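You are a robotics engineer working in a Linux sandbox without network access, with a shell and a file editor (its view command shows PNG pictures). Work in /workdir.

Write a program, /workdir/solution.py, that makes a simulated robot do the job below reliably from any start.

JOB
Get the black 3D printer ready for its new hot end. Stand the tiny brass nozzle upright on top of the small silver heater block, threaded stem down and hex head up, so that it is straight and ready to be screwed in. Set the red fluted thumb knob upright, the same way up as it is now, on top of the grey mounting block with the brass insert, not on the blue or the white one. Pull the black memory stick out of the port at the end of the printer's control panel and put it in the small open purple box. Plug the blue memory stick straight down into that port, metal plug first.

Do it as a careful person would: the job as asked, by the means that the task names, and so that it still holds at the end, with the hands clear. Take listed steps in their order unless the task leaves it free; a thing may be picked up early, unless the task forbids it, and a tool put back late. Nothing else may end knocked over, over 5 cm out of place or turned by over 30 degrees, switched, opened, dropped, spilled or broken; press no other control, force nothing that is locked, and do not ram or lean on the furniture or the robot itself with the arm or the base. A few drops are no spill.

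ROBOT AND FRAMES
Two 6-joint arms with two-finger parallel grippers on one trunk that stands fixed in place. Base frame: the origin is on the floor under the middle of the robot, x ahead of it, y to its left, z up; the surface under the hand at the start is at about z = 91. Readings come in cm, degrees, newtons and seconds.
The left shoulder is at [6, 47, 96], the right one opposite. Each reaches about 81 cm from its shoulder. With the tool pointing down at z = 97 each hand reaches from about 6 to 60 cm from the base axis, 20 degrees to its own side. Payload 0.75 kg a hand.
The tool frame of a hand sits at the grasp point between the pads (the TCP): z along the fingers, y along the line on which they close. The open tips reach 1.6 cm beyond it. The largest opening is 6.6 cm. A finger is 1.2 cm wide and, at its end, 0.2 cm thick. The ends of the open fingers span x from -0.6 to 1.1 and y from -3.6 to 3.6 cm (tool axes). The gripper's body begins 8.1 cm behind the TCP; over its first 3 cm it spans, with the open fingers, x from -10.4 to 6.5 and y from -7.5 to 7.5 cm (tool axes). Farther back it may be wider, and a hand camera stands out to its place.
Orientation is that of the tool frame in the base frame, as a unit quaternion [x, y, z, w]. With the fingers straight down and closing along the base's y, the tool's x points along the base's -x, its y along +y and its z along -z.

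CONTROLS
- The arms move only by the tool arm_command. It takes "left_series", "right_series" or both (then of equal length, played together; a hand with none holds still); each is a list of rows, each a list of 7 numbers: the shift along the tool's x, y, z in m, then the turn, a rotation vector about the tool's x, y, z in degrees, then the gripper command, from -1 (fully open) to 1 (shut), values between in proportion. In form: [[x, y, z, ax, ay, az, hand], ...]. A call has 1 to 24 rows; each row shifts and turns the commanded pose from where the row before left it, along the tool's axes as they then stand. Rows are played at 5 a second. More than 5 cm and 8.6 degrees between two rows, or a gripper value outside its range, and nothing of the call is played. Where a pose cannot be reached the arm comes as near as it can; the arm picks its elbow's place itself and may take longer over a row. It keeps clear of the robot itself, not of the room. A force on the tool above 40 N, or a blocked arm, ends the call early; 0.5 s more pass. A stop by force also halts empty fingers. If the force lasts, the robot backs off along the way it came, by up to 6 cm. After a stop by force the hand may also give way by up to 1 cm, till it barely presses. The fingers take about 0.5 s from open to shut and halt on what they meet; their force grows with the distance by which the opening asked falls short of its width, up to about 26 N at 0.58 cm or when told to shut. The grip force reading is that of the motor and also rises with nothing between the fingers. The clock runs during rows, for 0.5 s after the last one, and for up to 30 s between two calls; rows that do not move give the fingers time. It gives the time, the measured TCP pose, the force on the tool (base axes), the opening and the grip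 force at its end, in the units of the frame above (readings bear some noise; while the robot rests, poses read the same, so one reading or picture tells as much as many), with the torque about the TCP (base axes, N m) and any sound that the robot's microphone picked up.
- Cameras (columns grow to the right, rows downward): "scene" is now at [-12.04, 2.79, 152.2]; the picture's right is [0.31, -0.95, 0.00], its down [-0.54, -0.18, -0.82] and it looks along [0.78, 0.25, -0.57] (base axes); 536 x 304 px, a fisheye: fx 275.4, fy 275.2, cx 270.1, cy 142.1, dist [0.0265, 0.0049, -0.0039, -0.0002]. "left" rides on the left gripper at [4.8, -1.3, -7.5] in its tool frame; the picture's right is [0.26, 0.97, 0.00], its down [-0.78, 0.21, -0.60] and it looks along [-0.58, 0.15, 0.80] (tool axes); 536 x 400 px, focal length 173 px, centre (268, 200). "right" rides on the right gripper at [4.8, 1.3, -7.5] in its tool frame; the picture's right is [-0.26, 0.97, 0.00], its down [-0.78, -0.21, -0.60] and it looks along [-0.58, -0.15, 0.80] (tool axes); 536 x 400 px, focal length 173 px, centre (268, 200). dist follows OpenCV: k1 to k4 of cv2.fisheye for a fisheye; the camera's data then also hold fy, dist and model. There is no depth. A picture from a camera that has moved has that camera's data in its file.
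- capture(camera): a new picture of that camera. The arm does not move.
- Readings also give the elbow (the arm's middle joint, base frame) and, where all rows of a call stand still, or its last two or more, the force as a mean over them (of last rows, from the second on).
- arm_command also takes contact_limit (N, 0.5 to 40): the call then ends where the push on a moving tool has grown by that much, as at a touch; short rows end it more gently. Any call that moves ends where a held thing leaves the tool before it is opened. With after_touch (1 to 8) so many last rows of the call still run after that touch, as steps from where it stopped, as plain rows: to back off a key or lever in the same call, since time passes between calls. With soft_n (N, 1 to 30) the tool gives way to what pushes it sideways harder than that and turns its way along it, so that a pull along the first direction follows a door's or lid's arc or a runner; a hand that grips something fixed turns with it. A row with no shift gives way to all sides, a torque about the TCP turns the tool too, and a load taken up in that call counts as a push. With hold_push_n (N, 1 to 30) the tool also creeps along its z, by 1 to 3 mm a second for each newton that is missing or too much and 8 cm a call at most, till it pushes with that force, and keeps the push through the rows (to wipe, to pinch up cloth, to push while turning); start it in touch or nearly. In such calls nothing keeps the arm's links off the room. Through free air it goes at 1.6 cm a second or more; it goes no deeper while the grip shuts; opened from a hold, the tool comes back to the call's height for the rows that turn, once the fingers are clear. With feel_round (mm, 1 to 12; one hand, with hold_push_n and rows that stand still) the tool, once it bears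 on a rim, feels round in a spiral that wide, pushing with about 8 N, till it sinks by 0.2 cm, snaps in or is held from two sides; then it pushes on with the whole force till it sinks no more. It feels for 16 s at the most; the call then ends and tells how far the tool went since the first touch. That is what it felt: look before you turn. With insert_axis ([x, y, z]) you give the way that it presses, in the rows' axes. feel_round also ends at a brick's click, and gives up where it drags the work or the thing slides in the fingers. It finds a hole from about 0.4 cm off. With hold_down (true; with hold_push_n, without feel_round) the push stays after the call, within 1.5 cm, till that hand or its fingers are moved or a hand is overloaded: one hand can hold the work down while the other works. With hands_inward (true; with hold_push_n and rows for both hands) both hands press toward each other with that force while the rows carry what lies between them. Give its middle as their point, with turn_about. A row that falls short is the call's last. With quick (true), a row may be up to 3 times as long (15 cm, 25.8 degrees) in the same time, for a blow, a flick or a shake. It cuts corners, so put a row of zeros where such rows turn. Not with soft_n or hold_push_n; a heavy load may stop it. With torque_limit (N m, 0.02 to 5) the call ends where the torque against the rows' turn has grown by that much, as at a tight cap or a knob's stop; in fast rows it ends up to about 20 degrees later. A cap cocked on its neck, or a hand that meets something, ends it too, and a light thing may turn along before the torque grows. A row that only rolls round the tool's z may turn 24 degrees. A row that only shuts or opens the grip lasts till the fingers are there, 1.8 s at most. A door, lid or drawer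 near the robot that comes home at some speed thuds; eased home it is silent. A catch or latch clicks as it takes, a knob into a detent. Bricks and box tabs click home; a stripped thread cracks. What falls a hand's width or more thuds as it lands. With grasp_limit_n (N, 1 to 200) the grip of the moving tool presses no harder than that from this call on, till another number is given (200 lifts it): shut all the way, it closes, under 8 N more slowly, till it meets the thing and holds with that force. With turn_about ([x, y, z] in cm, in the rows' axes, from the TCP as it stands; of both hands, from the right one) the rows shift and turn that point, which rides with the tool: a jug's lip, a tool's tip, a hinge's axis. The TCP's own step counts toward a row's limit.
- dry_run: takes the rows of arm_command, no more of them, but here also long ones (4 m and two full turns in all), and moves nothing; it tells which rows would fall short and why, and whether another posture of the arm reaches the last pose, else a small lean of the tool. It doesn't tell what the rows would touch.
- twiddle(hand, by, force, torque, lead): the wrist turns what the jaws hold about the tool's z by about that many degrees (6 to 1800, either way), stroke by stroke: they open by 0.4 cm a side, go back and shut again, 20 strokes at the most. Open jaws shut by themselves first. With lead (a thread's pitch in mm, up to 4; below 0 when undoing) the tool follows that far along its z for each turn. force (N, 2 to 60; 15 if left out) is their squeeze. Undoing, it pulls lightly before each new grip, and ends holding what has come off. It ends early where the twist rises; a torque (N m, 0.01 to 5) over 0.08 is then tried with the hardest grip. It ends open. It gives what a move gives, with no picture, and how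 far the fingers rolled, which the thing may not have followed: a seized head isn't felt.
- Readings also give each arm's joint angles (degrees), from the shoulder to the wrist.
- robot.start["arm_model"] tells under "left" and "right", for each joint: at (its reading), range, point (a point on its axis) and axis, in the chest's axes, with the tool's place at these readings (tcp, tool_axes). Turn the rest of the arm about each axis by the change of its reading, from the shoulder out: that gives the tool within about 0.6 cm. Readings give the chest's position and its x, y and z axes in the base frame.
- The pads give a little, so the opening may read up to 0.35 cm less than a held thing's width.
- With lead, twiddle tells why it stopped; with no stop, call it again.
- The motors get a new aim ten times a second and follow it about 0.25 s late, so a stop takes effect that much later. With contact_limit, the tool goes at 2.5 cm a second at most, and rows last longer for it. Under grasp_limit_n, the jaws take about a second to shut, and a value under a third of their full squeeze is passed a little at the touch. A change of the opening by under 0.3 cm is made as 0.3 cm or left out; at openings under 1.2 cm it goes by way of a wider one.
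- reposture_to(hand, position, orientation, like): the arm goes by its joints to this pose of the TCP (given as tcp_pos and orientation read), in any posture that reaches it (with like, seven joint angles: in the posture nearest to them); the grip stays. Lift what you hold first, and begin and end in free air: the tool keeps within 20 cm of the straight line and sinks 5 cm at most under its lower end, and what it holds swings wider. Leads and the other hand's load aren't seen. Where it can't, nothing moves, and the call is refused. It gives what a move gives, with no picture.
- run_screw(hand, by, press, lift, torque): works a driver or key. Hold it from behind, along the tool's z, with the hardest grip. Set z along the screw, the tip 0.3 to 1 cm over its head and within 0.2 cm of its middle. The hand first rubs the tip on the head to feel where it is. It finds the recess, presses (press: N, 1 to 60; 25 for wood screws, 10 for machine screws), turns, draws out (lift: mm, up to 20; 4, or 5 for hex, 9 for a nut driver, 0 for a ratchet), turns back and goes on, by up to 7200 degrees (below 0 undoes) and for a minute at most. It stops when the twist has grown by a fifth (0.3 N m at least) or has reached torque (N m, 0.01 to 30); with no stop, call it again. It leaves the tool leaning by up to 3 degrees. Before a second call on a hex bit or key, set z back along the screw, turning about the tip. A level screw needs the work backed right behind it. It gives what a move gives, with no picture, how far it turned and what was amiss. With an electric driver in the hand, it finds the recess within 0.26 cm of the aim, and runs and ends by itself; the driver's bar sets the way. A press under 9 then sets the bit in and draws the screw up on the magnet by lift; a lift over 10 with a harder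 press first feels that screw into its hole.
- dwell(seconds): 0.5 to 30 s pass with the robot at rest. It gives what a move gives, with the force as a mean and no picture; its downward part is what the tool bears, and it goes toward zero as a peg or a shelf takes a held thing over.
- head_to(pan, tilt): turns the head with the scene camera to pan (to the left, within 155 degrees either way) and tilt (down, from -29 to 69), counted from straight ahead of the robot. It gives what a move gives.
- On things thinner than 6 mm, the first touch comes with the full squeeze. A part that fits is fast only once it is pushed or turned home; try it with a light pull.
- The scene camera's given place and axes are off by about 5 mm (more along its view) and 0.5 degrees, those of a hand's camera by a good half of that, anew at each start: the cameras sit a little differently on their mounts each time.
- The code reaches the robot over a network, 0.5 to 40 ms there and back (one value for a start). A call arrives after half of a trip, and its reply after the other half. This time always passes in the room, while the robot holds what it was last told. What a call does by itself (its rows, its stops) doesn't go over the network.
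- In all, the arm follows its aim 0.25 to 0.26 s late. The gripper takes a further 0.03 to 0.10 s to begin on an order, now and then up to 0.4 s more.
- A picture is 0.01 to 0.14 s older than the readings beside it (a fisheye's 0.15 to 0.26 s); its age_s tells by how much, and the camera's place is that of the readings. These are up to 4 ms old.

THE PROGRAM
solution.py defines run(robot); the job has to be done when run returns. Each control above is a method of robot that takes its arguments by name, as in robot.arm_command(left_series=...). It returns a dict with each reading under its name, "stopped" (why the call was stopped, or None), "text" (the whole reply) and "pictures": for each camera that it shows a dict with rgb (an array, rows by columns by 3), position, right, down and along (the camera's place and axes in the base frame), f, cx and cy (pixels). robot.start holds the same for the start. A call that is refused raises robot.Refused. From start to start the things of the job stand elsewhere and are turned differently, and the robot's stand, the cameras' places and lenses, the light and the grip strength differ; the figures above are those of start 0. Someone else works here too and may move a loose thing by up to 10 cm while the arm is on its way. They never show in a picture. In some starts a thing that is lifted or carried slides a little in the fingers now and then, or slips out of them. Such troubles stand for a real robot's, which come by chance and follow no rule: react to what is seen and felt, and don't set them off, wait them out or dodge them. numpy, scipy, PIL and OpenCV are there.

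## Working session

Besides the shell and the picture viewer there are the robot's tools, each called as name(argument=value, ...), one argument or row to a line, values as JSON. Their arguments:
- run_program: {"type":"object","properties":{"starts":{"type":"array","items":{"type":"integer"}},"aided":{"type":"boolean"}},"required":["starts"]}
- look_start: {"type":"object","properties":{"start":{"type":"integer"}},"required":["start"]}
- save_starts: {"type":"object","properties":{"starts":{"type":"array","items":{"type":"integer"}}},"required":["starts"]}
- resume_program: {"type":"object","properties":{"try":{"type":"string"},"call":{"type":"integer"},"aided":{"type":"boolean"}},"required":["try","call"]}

Start 0 reads:
clock: 0.0
left_tcp_pos: [30.26, 18.45, 116.82]
left_orientation: [0.001, 1.0, 0.004, -0.003]
left_force: [0.8, 0.5, -0.3]
left_torque: [-0.03, -0.01, -0.03]
left_grip_width: 6.59
left_finger_force: 0.1
left_joint angles: [49.6, 8.2, 0.0, 58.3, 0.1, 114.1, 49.5]
left_elbow: [12.61, 39.31, 124.81]
right_tcp_pos: [30.02, -47.0, 115.83]
right_orientation: [0.001, 1.0, 0.0, -0.004]
right_force: [-0.2, -0.1, 0.1]
right_torque: [0.02, -0.03, -0.01]
right_grip_width: 6.59
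right_finger_force: 0.0
right_joint angles: [0.0, -19.3, 0.0, 90.7, 0.0, 108.9, 0.1]
right_elbow: [1.69, -47.0, 126.3]
chest position: [-0.0, -0.01, 96.0]
chest axes: [[1.0, 0.0, 0.0], [0.0, 1.0, 0.0], [0.0, 0.0, 1.0]]
head pan, tilt: [17.9, 34.9]
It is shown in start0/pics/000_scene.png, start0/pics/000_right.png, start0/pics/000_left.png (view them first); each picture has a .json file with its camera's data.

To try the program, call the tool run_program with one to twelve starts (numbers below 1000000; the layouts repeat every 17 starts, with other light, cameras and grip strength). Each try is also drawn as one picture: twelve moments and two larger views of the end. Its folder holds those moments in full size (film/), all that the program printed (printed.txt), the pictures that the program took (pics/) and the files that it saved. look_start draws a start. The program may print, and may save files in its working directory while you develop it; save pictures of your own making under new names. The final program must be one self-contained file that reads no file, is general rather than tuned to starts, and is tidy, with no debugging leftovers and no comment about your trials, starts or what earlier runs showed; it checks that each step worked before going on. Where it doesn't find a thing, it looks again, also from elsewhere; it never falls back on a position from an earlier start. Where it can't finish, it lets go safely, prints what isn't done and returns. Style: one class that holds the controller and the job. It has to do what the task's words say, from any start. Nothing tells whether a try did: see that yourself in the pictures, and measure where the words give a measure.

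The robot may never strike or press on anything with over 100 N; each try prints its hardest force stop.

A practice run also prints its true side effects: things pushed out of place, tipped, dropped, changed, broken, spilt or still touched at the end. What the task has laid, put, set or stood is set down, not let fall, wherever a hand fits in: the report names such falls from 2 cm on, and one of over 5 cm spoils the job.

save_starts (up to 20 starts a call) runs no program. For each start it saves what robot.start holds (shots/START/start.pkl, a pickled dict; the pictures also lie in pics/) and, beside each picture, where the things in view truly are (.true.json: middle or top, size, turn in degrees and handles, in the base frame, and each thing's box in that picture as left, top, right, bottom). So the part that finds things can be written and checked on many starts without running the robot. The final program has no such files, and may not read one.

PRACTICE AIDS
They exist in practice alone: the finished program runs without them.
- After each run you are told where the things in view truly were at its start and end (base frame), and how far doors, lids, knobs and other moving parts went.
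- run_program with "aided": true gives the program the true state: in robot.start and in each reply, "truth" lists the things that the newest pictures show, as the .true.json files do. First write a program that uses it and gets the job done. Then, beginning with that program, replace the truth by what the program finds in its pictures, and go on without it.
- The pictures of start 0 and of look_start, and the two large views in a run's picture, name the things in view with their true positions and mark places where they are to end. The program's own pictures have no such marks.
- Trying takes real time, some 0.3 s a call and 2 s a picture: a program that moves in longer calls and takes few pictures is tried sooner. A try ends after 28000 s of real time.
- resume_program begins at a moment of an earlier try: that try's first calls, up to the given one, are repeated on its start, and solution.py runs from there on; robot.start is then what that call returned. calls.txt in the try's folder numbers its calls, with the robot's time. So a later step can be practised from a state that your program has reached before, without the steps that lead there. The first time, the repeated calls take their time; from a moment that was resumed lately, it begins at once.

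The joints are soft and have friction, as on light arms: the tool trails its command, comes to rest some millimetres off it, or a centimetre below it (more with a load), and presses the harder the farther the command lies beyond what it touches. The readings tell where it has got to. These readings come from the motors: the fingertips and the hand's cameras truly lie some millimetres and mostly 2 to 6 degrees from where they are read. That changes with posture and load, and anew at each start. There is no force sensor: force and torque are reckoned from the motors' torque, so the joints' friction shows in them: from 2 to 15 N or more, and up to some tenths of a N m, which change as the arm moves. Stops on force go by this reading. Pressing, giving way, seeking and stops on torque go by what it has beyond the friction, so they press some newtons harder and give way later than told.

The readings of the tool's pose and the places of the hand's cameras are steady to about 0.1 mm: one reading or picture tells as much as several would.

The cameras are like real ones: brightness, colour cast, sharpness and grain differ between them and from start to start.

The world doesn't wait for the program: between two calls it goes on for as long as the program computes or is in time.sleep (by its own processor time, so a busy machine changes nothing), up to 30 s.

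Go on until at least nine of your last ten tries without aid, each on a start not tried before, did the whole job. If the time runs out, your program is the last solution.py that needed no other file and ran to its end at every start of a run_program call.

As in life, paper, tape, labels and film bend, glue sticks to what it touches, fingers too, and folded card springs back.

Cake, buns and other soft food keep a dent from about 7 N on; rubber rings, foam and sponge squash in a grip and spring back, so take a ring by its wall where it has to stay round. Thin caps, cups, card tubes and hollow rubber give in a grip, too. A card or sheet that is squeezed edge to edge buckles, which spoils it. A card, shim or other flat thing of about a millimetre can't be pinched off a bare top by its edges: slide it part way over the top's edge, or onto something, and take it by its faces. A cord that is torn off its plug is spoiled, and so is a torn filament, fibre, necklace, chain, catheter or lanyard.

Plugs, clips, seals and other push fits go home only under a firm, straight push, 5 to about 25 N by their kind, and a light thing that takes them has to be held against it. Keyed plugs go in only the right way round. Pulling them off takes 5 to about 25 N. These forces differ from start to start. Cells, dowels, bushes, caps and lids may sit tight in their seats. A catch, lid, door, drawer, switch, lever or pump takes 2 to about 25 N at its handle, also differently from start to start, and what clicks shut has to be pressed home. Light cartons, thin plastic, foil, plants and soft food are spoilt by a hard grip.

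```bash
cd /workdir; ls -laR . | head -50; for f in start0/pics/*.json; do echo $f; cat $f; echo; done; nproc; free -g; python3 -c "import cv2, scipy, numpy; print(cv2.__version__, scipy.__version__, numpy.__version__)"; pip list 2>/dev/null
```

```text
.:
total 16
drwxr-xr-x  4 agent agent 4096 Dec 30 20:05 .
drwxr-xr-x 22 root  root  4096 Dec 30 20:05 ..
drwxr-xr-x  2 agent agent 4096 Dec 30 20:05 pics
drwxr-xr-x  3 agent agent 4096 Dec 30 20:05 start0

./pics:
total 8
drwxr-xr-x 2 agent agent 4096 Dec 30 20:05 .
drwxr-xr-x 4 agent agent 4096 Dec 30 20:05 ..

./start0:
total 12
drwxr-xr-x 3 agent agent 4096 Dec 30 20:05 .
drwxr-xr-x 4 agent agent 4096 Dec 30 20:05 ..
drwxr-xr-x 2 agent agent 4096 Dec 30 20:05 pics

./start0/pics:
total 980
drwxr-xr-x 2 agent agent   4096 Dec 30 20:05 .
drwxr-xr-x 3 agent agent   4096 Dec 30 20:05 ..
-rw-r--r-- 1 agent agent    195 Jan  1  1970 000_left.json
-rw-r--r-- 1 agent agent 359629 Jan  1  1970 000_left.png
-rw-r--r-- 1 agent agent    196 Jan  1  1970 000_right.json
-rw-r--r-- 1 agent agent 348428 Jan  1  1970 000_right.png
-rw-r--r-- 1 agent agent    272 Jan  1  1970 000_scene.json
-rw-r--r-- 1 agent agent 269185 Jan  1  1970 000_scene.png
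start0/pics/000_left.json
{"position": [25.57, 17.12, 124.25], "right": [-0.254, 0.9672, 0.0087], "down": [0.7804, 0.1995, 0.5927], "along": [0.5715, 0.1574, -0.8053], "f": 173.2, "cx": 268.0, "cy": 200.0, "age_s": 0.032}
start0/pics/000_right.json
{"position": [25.28, -45.73, 123.43], "right": [0.2584, 0.966, -0.0006], "down": [0.779, -0.208, 0.5915], "along": [0.5713, -0.1534, -0.8063], "f": 173.2, "cx": 268.0, "cy": 200.0, "age_s": 0.022}
start0/pics/000_scene.json
{"position": [-12.04, 2.79, 152.2], "right": [0.3066, -0.9519, 0.0], "down": [-0.5447, -0.1754, -0.8201], "along": [0.7806, 0.2514, -0.5723], "f": 275.4, "cx": 270.1, "cy": 142.1, "fy": 275.2, "dist": [0.0265, 0.0049, -0.0039, -0.0002], "model": "fisheye", "age_s": 0.219}
2
               total        used        free      shared  buff/cache   available
Mem:               3           0           3           0           0           3
Swap:              0           0           0
4.12.0 1.16.1 2.3.5
```

View /workdir/start0/pics/000_scene.png

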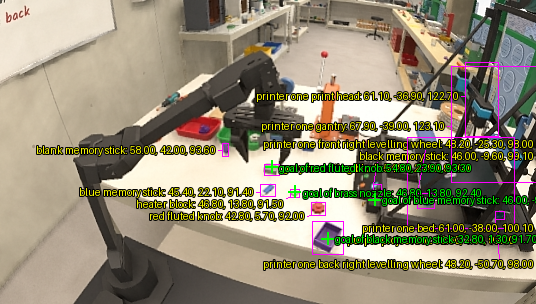

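View /workdir/start0/pics/000_left.png

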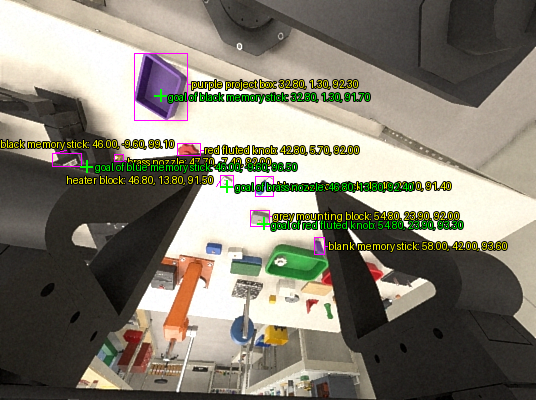

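View /workdir/start0/pics/000_right.png

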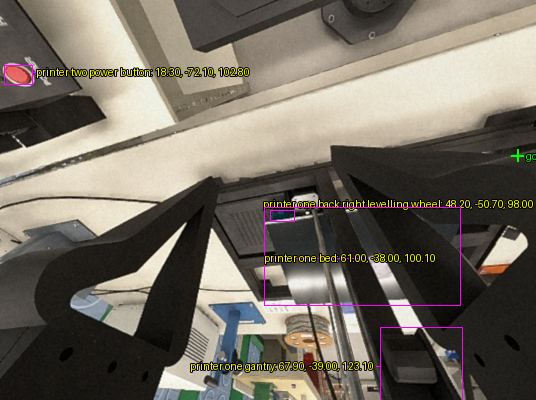

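save_starts(
  starts=[0,1,2,3,4,5,6,7,8,9,10,11,12,13,14,15,16],
)

```text
shots/0: start.pkl, pics/000_scene.true.json, pics/000_right.true.json, pics/000_left.true.json
shots/1: start.pkl, pics/000_scene.true.json, pics/000_right.true.json, pics/000_left.true.json
shots/2: start.pkl, pics/000_scene.true.json, pics/000_right.true.json, pics/000_left.true.json
shots/3: start.pkl, pics/000_scene.true.json, pics/000_right.true.json, pics/000_left.true.json
shots/4: start.pkl, pics/000_scene.true.json, pics/000_right.true.json, pics/000_left.true.json
shots/5: start.pkl, pics/000_scene.true.json, pics/000_right.true.json, pics/000_left.true.json
shots/6: start.pkl, pics/000_scene.true.json, pics/000_right.true.json, pics/000_left.true.json
shots/7: start.pkl, pics/000_scene.true.json, pics/000_right.true.json, pics/000_left.true.json
shots/8: start.pkl, pics/000_scene.true.json, pics/000_right.true.json, pics/000_left.true.json
shots/9: start.pkl, pics/000_scene.true.json, pics/000_right.true.json, pics/000_left.true.json
shots/10: start.pkl, pics/000_scene.true.json, pics/000_right.true.json, pics/000_left.true.json
shots/11: start.pkl, pics/000_scene.true.json, pics/000_right.true.json, pics/000_left.true.json
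shots/12: start.pkl, pics/000_scene.true.json, pics/000_right.true.json, pics/000_left.true.json
shots/13: start.pkl, pics/000_scene.true.json, pics/000_right.true.json, pics/000_left.true.json
shots/14: start.pkl, pics/000_scene.true.json, pics/000_right.true.json, pics/000_left.true.json
shots/15: start.pkl, pics/000_scene.true.json, pics/000_right.true.json, pics/000_left.true.json
shots/16: start.pkl, pics/000_scene.true.json, pics/000_right.true.json, pics/000_left.true.json
```

```bash
cd /workdir; ls shots/0 shots/0/pics; for f in shots/0/pics/*.true.json; do echo $f; cat $f; echo; done; python3 -c "
import pickle
s=pickle.load(open('shots/0/start.pkl','rb'))
for k,v in s.items():
    if k=='pictures':
        for c,p in v.items(): print(c,{a:(b.shape if hasattr(b,'shape') and b.ndim>1 else b) for a,b in p.items()})
    else: print(k,repr(v))
"
```

```text
shots/0:
pics
start.pkl

shots/0/pics:
000_left.json
000_left.png
000_left.true.json
000_right.json
000_right.png
000_right.true.json
000_scene.json
000_scene.png
000_scene.true.json
shots/0/pics/000_left.true.json
{"time_s": 0.0, "things": [{"name": "brass nozzle", "centre": [47.7, -7.4, 92.0], "size": [1.0, 0.8, 2.0], "yaw": -176.0, "tilt": 0, "foot_top_z": [91.0, 93.0], "box": [114, 154, 123, 161]}, {"name": "heater block", "centre": [46.8, 13.8, 91.5], "size": [2.0, 2.0, 1.1], "yaw": 157.0, "tilt": 0, "foot_top_z": [91.0, 92.1], "box": [220, 175, 233, 187]}, {"name": "red fluted knob", "centre": [42.8, 5.7, 92.0], "size": [3.9, 3.9, 2.0], "yaw": -165.0, "tilt": 0, "foot_top_z": [91.0, 93.0], "box": [177, 143, 200, 155]}, {"name": "grey mounting block", "centre": [54.8, 23.9, 92.0], "size": [4.4, 3.2, 2.0], "yaw": -87.0, "tilt": 0, "foot_top_z": [91.0, 93.0], "box": [250, 210, 269, 226]}, {"name": "black memory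 stick", "centre": [46.0, -9.6, 99.1], "size": [1.8, 0.9, 5.2], "yaw": -180.0, "tilt": 0, "foot_top_z": [96.5, 101.7], "box": [52, 153, 81, 166]}, {"name": "purple project box", "centre": [32.8, 1.3, 92.3], "size": [7.2, 5.2, 2.6], "yaw": -17.0, "tilt": 0, "foot_top_z": [91.0, 93.6], "box": [134, 53, 187, 120]}, {"name": "blue memory stick", "centre": [45.4, 22.1, 91.4], "size": [1.8, 0.9, 5.2], "yaw": 70.0, "tilt": 90, "foot_top_z": [91.0, 91.9], "box": [255, 176, 273, 196]}, {"name": "printer one stick port", "top": [46.0, -9.6, 96.5], "size": [1.4, 0.7], "yaw": 180.0}, {"name": "printer one back right levelling wheel", "centre": [48.2, -50.7, 98.0], "handles": [[48.2, -50.7, 98.0]], "moves": "turns", "axis": [0.0, 0.0, 1.0], "pivot": [48.2, -50.7, 91.0], "now": 0.0, "shut_open": [-180.0, 180.0]}, {"name": "printer two power button", "centre": [18.3, -72.1, 102.8], "handles": [[18.3, -71.9, 103.1]], "moves": "slides", "axis": [0.0, -0.6, -0.8], "now": -0.0, "shut_open": [0.0, 0.2]}, {"name": "printer one print head", "centre": [61.1, -36.9, 122.7], "moves": "slides", "axis": [-1.0, 0.0, 0.0], "now": 0.0, "shut_open": [-13.0, 14.0]}, {"name": "printer one front right levelling wheel", "centre": [48.2, -25.3, 98.0], "handles": [[48.2, -25.3, 98.0]], "moves": "turns", "axis": [0.0, 0.0, 1.0], "pivot": [48.2, -25.3, 91.0], "now": 0.0, "shut_open": [-180.0, 180.0]}, {"name": "printer one bed", "centre": [61.0, -38.0, 100.1], "handles": [[61.0, -22.5, 100.6]], "moves": "slides", "axis": [0.0, 1.0, 0.0], "now": 0.0, "shut_open": [-9.0, 7.0]}, {"name": "printer one gantry", "centre": [67.9, -39.0, 123.1], "moves": "slides", "axis": [0.0, 0.0, 1.0], "now": 16.0, "shut_open": [0.0, 36.0]}, {"name": "blank memory stick", "centre": [58.0, 42.0, 93.6], "size": [1.8, 0.9, 5.2], "yaw":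 90.0, "tilt": 0, "foot_top_z": [91.0, 96.2], "box": [314, 237, 324, 254]}]}
shots/0/pics/000_right.true.json
{"time_s": 0.0, "things": [{"name": "brass nozzle", "centre": [47.7, -7.4, 92.0], "size": [1.0, 0.8, 2.0], "yaw": -176.0, "tilt": 0, "foot_top_z": [91.0, 93.0]}, {"name": "heater block", "centre": [46.8, 13.8, 91.5], "size": [2.0, 2.0, 1.1], "yaw": 157.0, "tilt": 0, "foot_top_z": [91.0, 92.1]}, {"name": "red fluted knob", "centre": [42.8, 5.7, 92.0], "size": [3.9, 3.9, 2.0], "yaw": -165.0, "tilt": 0, "foot_top_z": [91.0, 93.0]}, {"name": "grey mounting block", "centre": [54.8, 23.9, 92.0], "size": [4.4, 3.2, 2.0], "yaw": -87.0, "tilt": 0, "foot_top_z": [91.0, 93.0]}, {"name": "black memory stick", "centre": [46.0, -9.6, 99.1], "size": [1.8, 0.9, 5.2], "yaw": -180.0, "tilt": 0, "foot_top_z": [96.5, 101.7]}, {"name": "purple project box", "centre": [32.8, 1.3, 92.3], "size": [7.2, 5.2, 2.6], "yaw": -17.0, "tilt": 0, "foot_top_z": [91.0, 93.6]}, {"name": "blue memory stick", "centre": [45.4, 22.1, 91.4], "size": [1.8, 0.9, 5.2], "yaw": 70.0, "tilt": 90, "foot_top_z": [91.0, 91.9]}, {"name": "printer one stick port", "top": [46.0, -9.6, 96.5], "size": [1.4, 0.7], "yaw": 180.0}, {"name": "printer one back right levelling wheel", "centre": [48.2, -50.7, 98.0], "handles": [[48.2, -50.7, 98.0]], "moves": "turns", "axis": [0.0, 0.0, 1.0], "pivot": [48.2, -50.7, 91.0], "now": 0.0, "shut_open": [-180.0, 180.0], "box": [270, 210, 294, 221]}, {"name": "printer two power button", "centre": [18.3, -72.1, 102.8], "handles": [[18.3, -71.9, 103.1]], "moves": "slides", "axis": [0.0, -0.6, -0.8], "now": -0.0, "shut_open": [0.0, 0.2], "box": [4, 65, 32, 84]}, {"name": "printer one print head", "centre": [61.1, -36.9, 122.7], "moves": "slides", "axis": [-1.0, 0.0, 0.0], "now": 0.0, "shut_open":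 [-13.0, 14.0]}, {"name": "printer one front right levelling wheel", "centre": [48.2, -25.3, 98.0], "handles": [[48.2, -25.3, 98.0]], "moves": "turns", "axis": [0.0, 0.0, 1.0], "pivot": [48.2, -25.3, 91.0], "now": 0.0, "shut_open": [-180.0, 180.0]}, {"name": "printer one bed", "centre": [61.0, -38.0, 100.1], "handles": [[61.0, -22.5, 100.6]], "moves": "slides", "axis": [0.0, 1.0, 0.0], "now": 0.0, "shut_open": [-9.0, 7.0], "box": [264, 207, 460, 305]}, {"name": "printer one gantry", "centre": [67.9, -39.0, 123.1], "moves": "slides", "axis": [0.0, 0.0, 1.0], "now": 16.0, "shut_open": [0.0, 36.0], "box": [380, 327, 462, 400]}, {"name": "blank memory stick", "centre": [58.0, 42.0, 93.6], "size": [1.8, 0.9, 5.2], "yaw": 90.0, "tilt": 0, "foot_top_z": [91.0, 96.2]}]}
shots/0/pics/000_scene.true.json
{"time_s": 0.0, "things": [{"name": "brass nozzle", "centre": [47.7, -7.4, 92.0], "size": [1.0, 0.8, 2.0], "yaw": -176.0, "tilt": 0, "foot_top_z": [91.0, 93.0]}, {"name": "heater block", "centre": [46.8, 13.8, 91.5], "size": [2.0, 2.0, 1.1], "yaw": 157.0, "tilt": 0, "foot_top_z": [91.0, 92.1], "box": [290, 189, 299, 197]}, {"name": "red fluted knob", "centre": [42.8, 5.7, 92.0], "size": [3.9, 3.9, 2.0], "yaw": -165.0, "tilt": 0, "foot_top_z": [91.0, 93.0], "box": [311, 202, 325, 215]}, {"name": "grey mounting block", "centre": [54.8, 23.9, 92.0], "size": [4.4, 3.2, 2.0], "yaw": -87.0, "tilt": 0, "foot_top_z": [91.0, 93.0], "box": [264, 164, 279, 175]}, {"name": "black memory stick", "centre": [46.0, -9.6, 99.1], "size": [1.8, 0.9, 5.2], "yaw": -180.0, "tilt": 0, "foot_top_z": [96.5, 101.7], "box": [373, 184, 381, 199]}, {"name": "purple project box", "centre": [32.8, 1.3, 92.3], "size": [7.2, 5.2, 2.6], "yaw": -17.0, "tilt": 0, "foot_top_z": [91.0, 93.6], "box": [312, 221, 343, 254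]}, {"name": "blue memory stick", "centre": [45.4, 22.1, 91.4], "size": [1.8, 0.9, 5.2], "yaw": 70.0, "tilt": 90, "foot_top_z": [91.0, 91.9], "box": [260, 184, 275, 196]}, {"name": "printer one stick port", "top": [46.0, -9.6, 96.5], "size": [1.4, 0.7], "yaw": 180.0}, {"name": "printer one back right levelling wheel", "centre": [48.2, -50.7, 98.0], "handles": [[48.2, -50.7, 98.0]], "moves": "turns", "axis": [0.0, 0.0, 1.0], "pivot": [48.2, -50.7, 91.0], "now": 0.0, "shut_open": [-180.0, 180.0], "box": [495, 211, 504, 219]}, {"name": "printer two power button", "centre": [18.3, -72.1, 102.8], "handles": [[18.3, -71.9, 103.1]], "moves": "slides", "axis": [0.0, -0.6, -0.8], "now": -0.0, "shut_open": [0.0, 0.2]}, {"name": "printer one print head", "centre": [61.1, -36.9, 122.7], "moves": "slides", "axis": [-1.0, 0.0, 0.0], "now": 0.0, "shut_open": [-13.0, 14.0], "box": [465, 62, 498, 136]}, {"name": "printer one front right levelling wheel", "centre": [48.2, -25.3, 98.0], "handles": [[48.2, -25.3, 98.0]], "moves": "turns", "axis": [0.0, 0.0, 1.0], "pivot": [48.2, -25.3, 91.0], "now": 0.0, "shut_open": [-180.0, 180.0], "box": [417, 193, 434, 208]}, {"name": "printer one bed", "centre": [61.0, -38.0, 100.1], "handles": [[61.0, -22.5, 100.6]], "moves": "slides", "axis": [0.0, 1.0, 0.0], "now": 0.0, "shut_open": [-9.0, 7.0], "box": [407, 137, 514, 228]}, {"name": "printer one gantry", "centre": [67.9, -39.0, 123.1], "moves": "slides", "axis": [0.0, 0.0, 1.0], "now": 16.0, "shut_open": [0.0, 36.0], "box": [451, 66, 538, 182]}, {"name": "blank memory stick", "centre": [58.0, 42.0, 93.6], "size": [1.8, 0.9, 5.2], "yaw": 90.0, "tilt": 0, "foot_top_z": [91.0, 96.2], "box": [222, 143, 228, 156]}]}
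stopped None
text 'clock: 0.0\nleft_tcp_pos: [30.26, 18.45, 116.82]\nleft_orientation: [0.001, 1.0, 0.004, -0.003]\nleft_force: [0.8, 0.5, -0.3]\nleft_torque: [-0.03, -0.01, -0.03]\nleft_grip_width: 6.59\nleft_finger_force: 0.1\nleft_joint angles: [49.6, 8.2, 0.0, 58.3, 0.1, 114.1, 49.5]\nleft_elbow: [12.61, 39.31, 124.81]\nright_tcp_pos: [30.02, -47.0, 115.83]\nright_orientation: [0.001, 1.0, 0.0, -0.004]\nright_force: [-0.2, -0.1, 0.1]\nright_torque: [0.02, -0.03, -0.01]\nright_grip_width: 6.59\nright_finger_force: 0.0\nright_joint angles: [0.0, -19.3, 0.0, 90.7, 0.0, 108.9, 0.1]\nright_elbow: [1.69, -47.0, 126.3]\nchest position: [-0.0, -0.01, 96.0]\nchest axes: [[1.0, 0.0, 0.0], [0.0, 1.0, 0.0], [0.0, 0.0, 1.0]]\nhead pan, tilt: [17.9, 34.9]'
clock 0.0
left_tcp_pos [30.26, 18.45, 116.82]
left_orientation [0.001, 1.0, 0.004, -0.003]
left_force [0.8, 0.5, -0.3]
left_torque [-0.03, -0.01, -0.03]
left_grip_width 6.59
left_finger_force 0.1
left_joint angles [49.6, 8.2, 0.0, 58.3, 0.1, 114.1, 49.5]
left_elbow [12.61, 39.31, 124.81]
right_tcp_pos [30.02, -47.0, 115.83]
right_orientation [0.001, 1.0, 0.0, -0.004]
right_force [-0.2, -0.1, 0.1]
right_torque [0.02, -0.03, -0.01]
right_grip_width 6.59
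right_finger_force 0.0
right_joint angles [0.0, -19.3, 0.0, 90.7, 0.0, 108.9, 0.1]
right_elbow [1.69, -47.0, 126.3]
chest position [-0.0, -0.01, 96.0]
chest axes [[1.0, 0.0, 0.0], [0.0, 1.0, 0.0], [0.0, 0.0, 1.0]]
head pan, tilt [17.9, 34.9]
scene {'position': array([-12.04,   2.79, 152.2 ]), 'right': array([ 0.3066, -0.9519,  0.    ]), 'down': array([-0.5447, -0.1754, -0.8201]), 'along': array([ 0.7806,  0.2514, -0.5723]), 'f': 275.4, 'cx': 270.1, 'cy': 142.1, 'fy': 275.2, 'dist': array([ 0.0265,  0.0049, -0.0039, -0.0002]), 'model': 'fisheye', 'age_s': 0.219, 'rgb': (304, 536, 3)}
right {'position': array([ 25.28, -45.73, 123.43]), 'right': array([ 2.584e-01,  9.660e-01, -6.000e-04]), 'down': array([ 0.779 , -0.208 ,  0.5915]), 'along': array([ 0.5713, -0.1534, -0.8063]), 'f': 173.2, 'cx': 268.0, 'cy': 200.0, 'age_s': 0.022, 'rgb': (400, 536, 3)}
left {'position': array([ 25.57,  17.12, 124.25]), 'right': array([-0.254 ,  0.9672,  0.0087]), 'down': array([0.7804, 0.1995, 0.5927]), 'along': array([ 0.5715,  0.1574, -0.8053]), 'f': 173.2, 'cx': 268.0, 'cy': 200.0, 'age_s': 0.032, 'rgb': (400, 536, 3)}
arm_model {'left': {'at': [49.6, 8.2, 0.0, 58.32, 0.1, 114.06, 49.48], 'range': [[-175.0, 175.0], [-104.0, 70.0], [0.0, 0.0], [2.0, 178.0], [-175.0, 175.0], [-105.0, 126.0], [-175.0, 175.0]], 'point': [[6.0, 47.0, -4.8], [6.0, 47.0, 0.0], [6.0, 47.0, 0.0], [12.59, 39.25, 28.84], [24.48, 25.28, 36.81], [30.43, 18.3, 40.79], [30.35, 18.37, 30.32]], 'axis': [[0.0, 0.0, -1.0], [0.7615, 0.6481, 0.0], [0.0, 0.0, 0.0], [0.7615, 0.6481, 0.0], [-0.5945, 0.6985, -0.3984], [0.762, 0.6476, -0.0016], [0.0078, -0.0067, 0.9999]], 'slides': [False, False, False, False, False, False, False], 'tcp': [30.28, 18.43, 20.82], 'tool_axes': [[-1.0, 0.0019, 0.007], [0.0019, 1.0, 0.0067], [-0.007, 0.0067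, -1.0]]}, 'right': {'at': [-0.02, -19.26, 0.0, 90.74, 0.04, 108.94, 0.07], 'range': [[-175.0, 175.0], [-104.0, 70.0], [0.0, 0.0], [2.0, 178.0], [-175.0, 175.0], [-105.0, 126.0], [-175.0, 175.0]], 'point': [[6.0, -47.0, -4.81], [6.0, -47.0, 0.0], [6.0, -47.0, 0.0], [1.73, -47.0, 30.29], [20.69, -47.01, 36.64], [30.17, -47.01, 39.81], [30.1, -47.0, 29.34]], 'axis': [[0.0, 0.0, 1.0], [0.0004, 1.0, 0.0], [0.0, 0.0, 0.0], [0.0004, 1.0, 0.0], [0.9482, -0.0004, 0.3176], [0.0002, 1.0, 0.0007], [-0.0074, 0.0007, -1.0]], 'slides': [False, False, False, False, False, False, False], 'tcp': [30.03, -47.0, 19.84], 'tool_axes': [[-1.0, 0.0022, 0.0066], [0.0022, 1.0, 0.0007], [-0.0066, 0.0007, -1.0]]}}
```

```bash
cd /workdir; cat > tabl.py <<'E'
import json,pickle,sys
for s in range(17):
    t=json.load(open(f'shots/{s}/pics/000_left.true.json'))['things']
    st=pickle.load(open(f'shots/{s}/start.pkl','rb'))
    print('---',s,st['left_tcp_pos'],st['right_tcp_pos'],st['head pan, tilt'],st['chest position'], st['pictures']['left']['f'])
    for x in t:
        if 'moves' in x: continue
        print('   %-24s'%x['name'],x.get('centre',x.get('top')),x['size'],x['yaw'],x.get('tilt'))
E
python3 tabl.py
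```

```text
--- 0 [30.26, 18.45, 116.82] [30.02, -47.0, 115.83] [17.9, 34.9] [-0.0, -0.01, 96.0] 173.2
   brass nozzle             [47.7, -7.4, 92.0] [1.0, 0.8, 2.0] -176.0 0
   heater block             [46.8, 13.8, 91.5] [2.0, 2.0, 1.1] 157.0 0
   red fluted knob          [42.8, 5.7, 92.0] [3.9, 3.9, 2.0] -165.0 0
   grey mounting block      [54.8, 23.9, 92.0] [4.4, 3.2, 2.0] -87.0 0
   black memory stick       [46.0, -9.6, 99.1] [1.8, 0.9, 5.2] -180.0 0
   purple project box       [32.8, 1.3, 92.3] [7.2, 5.2, 2.6] -17.0 0
   blue memory stick        [45.4, 22.1, 91.4] [1.8, 0.9, 5.2] 70.0 90
   printer one stick port   [46.0, -9.6, 96.5] [1.4, 0.7] 180.0 None
   blank memory stick       [58.0, 42.0, 93.6] [1.8, 0.9, 5.2] 90.0 0
--- 1 [25.4, 14.09, 116.79] [30.07, -46.98, 115.83] [-8.2, 61.7] [-0.0, 0.0, 95.99] 173.2
   heater block             [59.7, 16.2, 91.5] [2.0, 2.0, 1.1] -158.0 0
   red fluted knob          [33.7, 6.0, 92.0] [3.9, 3.9, 2.0] -127.0 0
   grey mounting block      [56.8, 25.9, 92.0] [4.4, 3.2, 2.0] 41.0 0
   black memory stick       [46.0, -9.6, 99.1] [1.8, 0.9, 5.2] -180.0 0
   purple project box       [34.4, -3.8, 92.3] [7.2, 5.2, 2.6] 136.0 0
   blue memory stick        [45.4, 22.1, 91.4] [1.8, 0.9, 5.2] 70.0 90
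   printer one stick port   [46.0, -9.6, 96.5] [1.4, 0.7] 180.0 None
--- 2 [26.05, 12.86, 116.8] [30.07, -46.98, 115.82] [-3.4, 29.5] [-0.01, -0.02, 96.0] 173.2
   heater block             [45.1, -2.3, 91.5] [2.0, 2.0, 1.1] 63.0 0
   red fluted knob          [39.7, 14.6, 92.0] [3.9, 3.9, 2.0] -83.0 0
   grey mounting block      [56.9, 15.6, 92.0] [4.4, 3.2, 2.0] -151.0 0
   black memory stick       [46.0, -9.6, 99.1] [1.8, 0.9, 5.2] -180.0 0
   purple project box       [33.8, 0.6, 92.3] [7.2, 5.2, 2.6] -158.0 0
   blue memory stick        [45.4, 22.1, 91.4] [1.8, 0.9, 5.2] 70.0 90
   printer one stick port   [46.0, -9.6, 96.5] [1.4, 0.7] 180.0 None
--- 3 [25.61, 13.75, 116.83] [26.58, -11.59, 116.73] [22.9, 50.8] [0.01, -0.0, 95.99] 173.2
   brass nozzle             [35.6, 5.9, 92.0] [1.0, 0.8, 2.0] 160.0 0
   heater block             [43.9, -0.3, 91.5] [2.0, 2.0, 1.1] -98.0 0
   red fluted knob          [45.6, 6.7, 92.0] [3.9, 3.9, 2.0] -146.0 0
   grey mounting block      [58.8, 3.3, 92.0] [4.4, 3.2, 2.0] -104.0 0
   black memory stick       [46.0, -9.6, 99.1] [1.8, 0.9, 5.2] -180.0 0
   purple project box       [37.5, -8.0, 92.3] [7.2, 5.2, 2.6] -163.0 0
   blue memory stick        [45.4, 22.1, 91.4] [1.8, 0.9, 5.2] 70.0 90
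   printer one stick port   [46.0, -9.6, 96.5] [1.4, 0.7] 180.0 None
--- 4 [25.61, 13.72, 116.75] [30.05, -47.04, 115.84] [-10.1, 44.9] [-0.02, 0.0, 95.99] 173.2
   heater block             [41.8, 9.5, 91.5] [2.0, 2.0, 1.1] 21.0 0
   red fluted knob          [38.3, 25.0, 92.0] [3.9, 3.9, 2.0] 64.0 0
   grey mounting block      [56.8, 18.3, 92.0] [4.4, 3.2, 2.0] 166.0 0
   black memory stick       [46.0, -9.6, 99.1] [1.8, 0.9, 5.2] -180.0 0
   purple project box       [34.5, 3.3, 92.3] [7.2, 5.2, 2.6] 118.0 0
   blue memory stick        [45.4, 22.1, 91.4] [1.8, 0.9, 5.2] 70.0 90
   printer one stick port   [46.0, -9.6, 96.5] [1.4, 0.7] 180.0 None
--- 5 [30.04, 47.03, 116.49] [28.04, -31.03, 116.89] [-6.7, 48.3] [0.02, -0.01, 96.0] 173.2
   brass nozzle             [36.0, -14.8, 92.0] [1.0, 0.8, 2.0] -170.0 0
   heater block             [65.9, -27.0, 91.5] [2.0, 2.0, 1.1] -36.0 0
   red fluted knob          [40.5, -5.3, 92.0] [3.9, 3.9, 2.0] 122.0 0
   grey mounting block      [64.0, -11.1, 92.0] [4.4, 3.2, 2.0] -99.0 0
   black memory stick       [51.0, -34.6, 99.1] [1.8, 0.9, 5.2] -180.0 0
   purple project box       [39.4, -34.7, 92.3] [7.2, 5.2, 2.6] 54.0 0
   blue memory stick        [50.4, -2.9, 91.4] [1.8, 0.9, 5.2] 70.0 90
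   printer one stick port   [51.0, -34.6, 96.5] [1.4, 0.7] -180.0 None
   orange gearbox gear      [63.0, 50.0, 91.6] [6.0, 6.0, 1.2] 90.0 0
   blue gearbox gear        [63.0, 58.0, 91.6] [6.0, 6.0, 1.2] 90.0 0
--- 6 [29.38, 19.9, 116.79] [30.08, -46.98, 115.79] [6.5, 62.4] [0.0, -0.01, 96.01] 173.2
   brass nozzle             [32.6, 6.4, 92.0] [1.0, 0.8, 2.0] 61.0 0
   heater block             [50.4, -2.3, 91.5] [2.0, 2.0, 1.1] 85.0 0
   red fluted knob          [33.5, 16.0, 92.0] [3.9, 3.9, 2.0] 48.0 0
   grey mounting block      [63.3, 23.1, 92.0] [4.4, 3.2, 2.0] 65.0 0
   black memory stick       [46.0, -9.6, 99.1] [1.8, 0.9, 5.2] -180.0 0
   purple project box       [33.4, -10.8, 92.3] [7.2, 5.2, 2.6] -161.0 0
   blue memory stick        [45.4, 22.1, 91.4] [1.8, 0.9, 5.2] 70.0 90
   printer one stick port   [46.0, -9.6, 96.5] [1.4, 0.7] 180.0 None
   blank memory stick       [58.0, 42.0, 93.6] [1.8, 0.9, 5.2] 90.0 0
--- 7 [28.21, 21.45, 116.79] [30.03, -46.98, 115.86] [14.9, 60.4] [0.0, 0.03, 96.0] 173.2
   heater block             [55.7, 8.5, 91.5] [2.0, 2.0, 1.1] -149.0 0
   red fluted knob          [43.7, 27.2, 92.0] [3.9, 3.9, 2.0] -85.0 0
   grey mounting block      [61.0, 16.1, 92.0] [4.4, 3.2, 2.0] -140.0 0
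   black memory stick       [46.0, -9.6, 99.1] [1.8, 0.9, 5.2] -180.0 0
   purple project box       [32.3, -2.1, 92.3] [7.2, 5.2, 2.6] -134.0 0
   blue memory stick        [45.4, 22.1, 91.4] [1.8, 0.9, 5.2] 70.0 90
   printer one stick port   [46.0, -9.6, 96.5] [1.4, 0.7] 180.0 None
   blank memory stick       [58.0, 42.0, 93.6] [1.8, 0.9, 5.2] 90.0 0
--- 8 [29.56, 19.55, 118.89] [30.08, -47.01, 115.8] [22.3, 53.7] [-0.02, 0.01, 96.02] 173.2
   brass nozzle             [38.4, 2.4, 92.0] [1.0, 0.8, 2.0] 74.0 0
   heater block             [50.1, 13.0, 91.5] [2.0, 2.0, 1.1] 78.0 0
   red fluted knob          [35.3, 25.4, 92.0] [3.9, 3.9, 2.0] 14.0 0
   grey mounting block      [55.0, 10.5, 92.0] [4.4, 3.2, 2.0] 92.0 0
   black memory stick       [46.0, -9.6, 99.1] [1.8, 0.9, 5.2] -180.0 0
   purple project box       [39.2, -5.4, 92.3] [7.2, 5.2, 2.6] -178.0 0
   blue memory stick        [45.4, 22.1, 91.4] [1.8, 0.9, 5.2] 70.0 90
   printer one stick port   [46.0, -9.6, 96.5] [1.4, 0.7] 180.0 None
   blank memory stick       [58.0, 42.0, 93.6] [1.8, 0.9, 5.2] 90.0 0
--- 9 [26.95, 10.95, 116.69] [27.25, -9.94, 116.8] [-3.8, 21.6] [-0.0, -0.03, 96.01] 173.2
   heater block             [52.9, 7.7, 91.5] [2.0, 2.0, 1.1] -17.0 0
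   red fluted knob          [38.2, 11.8, 92.0] [3.9, 3.9, 2.0] 120.0 0
   grey mounting block      [59.6, -0.5, 92.0] [4.4, 3.2, 2.0] -6.0 0
   black memory stick       [51.0, -14.6, 99.1] [1.8, 0.9, 5.2] -180.0 0
   purple project box       [38.9, -18.7, 92.3] [7.2, 5.2, 2.6] -26.0 0
   blue memory stick        [50.4, 17.1, 91.4] [1.8, 0.9, 5.2] 70.0 90
   printer one stick port   [51.0, -14.6, 96.5] [1.4, 0.7] -180.0 None
--- 10 [30.08, 46.99, 119.53] [29.24, -29.94, 119.84] [-29.3, 62.9] [0.02, -0.01, 96.0] 173.2
   heater block             [46.3, -2.9, 91.5] [2.0, 2.0, 1.1] -11.0 0
   red fluted knob          [31.3, -17.5, 92.0] [3.9, 3.9, 2.0] 142.0 0
   grey mounting block      [62.9, -15.7, 92.0] [4.4, 3.2, 2.0] -31.0 0
   black memory stick       [46.0, -29.6, 99.1] [1.8, 0.9, 5.2] -180.0 0
   purple project box       [32.2, -37.3, 92.3] [7.2, 5.2, 2.6] 176.0 0
   blue memory stick        [45.4, 2.1, 91.4] [1.8, 0.9, 5.2] 70.0 90
   printer one stick port   [46.0, -29.6, 96.5] [1.4, 0.7] 180.0 None
   orange gearbox gear      [58.0, 55.0, 91.6] [6.0, 6.0, 1.2] 90.0 0
   blue gearbox gear        [58.0, 63.0, 91.6] [6.0, 6.0, 1.2] 90.0 0
   ball bearing             [58.0, 30.0, 91.3] [2.2, 2.2, 0.7] 90.0 0
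--- 11 [30.08, 47.04, 118.83] [27.88, -21.88, 119.11] [-3.1, 33.8] [0.01, -0.02, 95.99] 173.2
   heater block             [60.7, -16.7, 91.5] [2.0, 2.0, 1.1] 11.0 0
   red fluted knob          [57.5, 5.8, 92.0] [3.9, 3.9, 2.0] 129.0 0
   grey mounting block      [64.4, -6.7, 92.0] [4.4, 3.2, 2.0] 130.0 0
   black memory stick       [51.0, -24.6, 99.1] [1.8, 0.9, 5.2] -180.0 0
   purple project box       [38.2, -32.4, 92.3] [7.2, 5.2, 2.6] 82.0 0
   blue memory stick        [50.4, 7.1, 91.4] [1.8, 0.9, 5.2] 70.0 90
   printer one stick port   [51.0, -24.6, 96.5] [1.4, 0.7] 180.0 None
   ball bearing             [63.0, 35.0, 91.3] [2.2, 2.2, 0.7] 90.0 0
   orange gearbox gear      [63.0, 60.0, 91.6] [6.0, 6.0, 1.2] 90.0 0
--- 12 [30.51, 18.02, 116.78] [30.06, -47.06, 115.84] [-8.9, 45.2] [-0.0, 0.01, 96.0] 173.2
   heater block             [59.6, 16.7, 91.5] [2.0, 2.0, 1.1] 87.0 0
   red fluted knob          [32.5, 21.4, 92.0] [3.9, 3.9, 2.0] -15.0 0
   grey mounting block      [53.4, 21.7, 92.0] [4.4, 3.2, 2.0] -143.0 0
   black memory stick       [46.0, -9.6, 99.1] [1.8, 0.9, 5.2] -180.0 0
   purple project box       [32.9, -10.2, 92.3] [7.2, 5.2, 2.6] -106.0 0
   blue memory stick        [45.4, 22.1, 91.4] [1.8, 0.9, 5.2] 70.0 90
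   printer one stick port   [46.0, -9.6, 96.5] [1.4, 0.7] 180.0 None
   blank memory stick       [58.0, 42.0, 93.6] [1.8, 0.9, 5.2] 90.0 0
--- 13 [25.86, 13.08, 116.77] [30.05, -47.0, 115.83] [21.4, 67.8] [0.01, 0.03, 96.01] 173.2
   heater block             [42.1, 12.7, 91.5] [2.0, 2.0, 1.1] -132.0 0
   red fluted knob          [52.7, 15.8, 92.0] [3.9, 3.9, 2.0] 8.0 0
   grey mounting block      [59.9, 4.2, 92.0] [4.4, 3.2, 2.0] 49.0 0
   black memory stick       [46.0, -9.6, 99.1] [1.8, 0.9, 5.2] -180.0 0
   purple project box       [33.4, -10.1, 92.3] [7.2, 5.2, 2.6] 65.0 0
   blue memory stick        [45.4, 22.1, 91.4] [1.8, 0.9, 5.2] 70.0 90
   printer one stick port   [46.0, -9.6, 96.5] [1.4, 0.7] 180.0 None
--- 14 [30.01, 47.02, 115.85] [30.57, -28.6, 115.17] [-18.9, 36.6] [-0.01, 0.01, 96.0] 173.2
   brass nozzle             [35.2, -6.1, 92.0] [1.0, 0.8, 2.0] 133.0 0
   heater block             [60.7, -19.8, 91.5] [2.0, 2.0, 1.1] -120.0 0
   red fluted knob          [36.4, -13.9, 92.0] [3.9, 3.9, 2.0] 28.0 0
   grey mounting block      [59.4, -14.0, 92.0] [4.4, 3.2, 2.0] -120.0 0
   black memory stick       [46.0, -29.6, 99.1] [1.8, 0.9, 5.2] -180.0 0
   purple project box       [41.1, -23.8, 92.3] [7.2, 5.2, 2.6] 134.0 0
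   blue memory stick        [45.4, 2.1, 91.4] [1.8, 0.9, 5.2] 70.0 90
   printer one stick port   [46.0, -29.6, 96.5] [1.4, 0.7] -180.0 None
   orange gearbox gear      [58.0, 55.0, 91.6] [6.0, 6.0, 1.2] 90.0 0
   blue gearbox gear        [58.0, 63.0, 91.6] [6.0, 6.0, 1.2] 90.0 0
   ball bearing             [58.0, 30.0, 91.3] [2.2, 2.2, 0.7] 90.0 0
   blank memory stick       [58.0, 22.0, 93.6] [1.8, 0.9, 5.2] 90.0 0
--- 15 [30.0, 46.95, 115.81] [28.09, -21.57, 115.15] [-6.0, 50.9] [0.01, 0.02, 96.0] 173.2
   heater block             [62.7, -18.3, 91.5] [2.0, 2.0, 1.1] -3.0 0
   red fluted knob          [46.2, -3.4, 92.0] [3.9, 3.9, 2.0] 172.0 0
   grey mounting block      [55.6, -9.6, 92.0] [4.4, 3.2, 2.0] 71.0 0
   black memory stick       [46.0, -29.6, 99.1] [1.8, 0.9, 5.2] -180.0 0
   purple project box       [42.5, -24.5, 92.3] [7.2, 5.2, 2.6] -121.0 0
   blue memory stick        [45.4, 2.1, 91.4] [1.8, 0.9, 5.2] 70.0 90
   printer one stick port   [46.0, -29.6, 96.5] [1.4, 0.7] 180.0 None
   orange gearbox gear      [58.0, 55.0, 91.6] [6.0, 6.0, 1.2] 90.0 0
   blue gearbox gear        [58.0, 63.0, 91.6] [6.0, 6.0, 1.2] 90.0 0
   blank memory stick       [58.0, 22.0, 93.6] [1.8, 0.9, 5.2] 90.0 0
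--- 16 [26.3, 12.22, 116.75] [27.13, -10.41, 116.69] [-3.7, 45.9] [0.0, -0.0, 96.0] 173.2
   heater block             [47.6, 2.1, 91.5] [2.0, 2.0, 1.1] -81.0 0
   red fluted knob          [36.6, 20.5, 92.0] [3.9, 3.9, 2.0] -38.0 0
   grey mounting block      [64.4, 18.0, 92.0] [4.4, 3.2, 2.0] -167.0 0
   black memory stick       [46.0, -9.6, 99.1] [1.8, 0.9, 5.2] -180.0 0
   purple project box       [34.2, -11.5, 92.3] [7.2, 5.2, 2.6] 43.0 0
   blue memory stick        [45.4, 22.1, 91.4] [1.8, 0.9, 5.2] 70.0 90
   printer one stick port   [46.0, -9.6, 96.5] [1.4, 0.7] 180.0 None
```

```bash
cd /workdir; mkdir -p v; python3 -c "
import pickle,cv2,numpy as np
for g,ss in enumerate([range(0,6),range(6,12),range(12,17)]):
    rows=[]
    ims=[]
    for s in ss:
        st=pickle.load(open(f'shots/{s}/start.pkl','rb'))
        a=st['pictures']['scene']['rgb'][:,:,::-1].copy()
        a=cv2.resize(a,None,fx=1.5,fy=1.5,interpolation=cv2.INTER_CUBIC)
        cv2.putText(a,str(s),(5,25),0,0.8,(0,255,255),2)
        ims.append(a)
    while len(ims)<6: ims.append(ims[0]*0)
    cv2.imwrite(f'v/scenes{g}.png',np.vstack([np.hstack(ims[i:i+2]) for i in (0,2,4)]))
"
```

```text
(no output)
```

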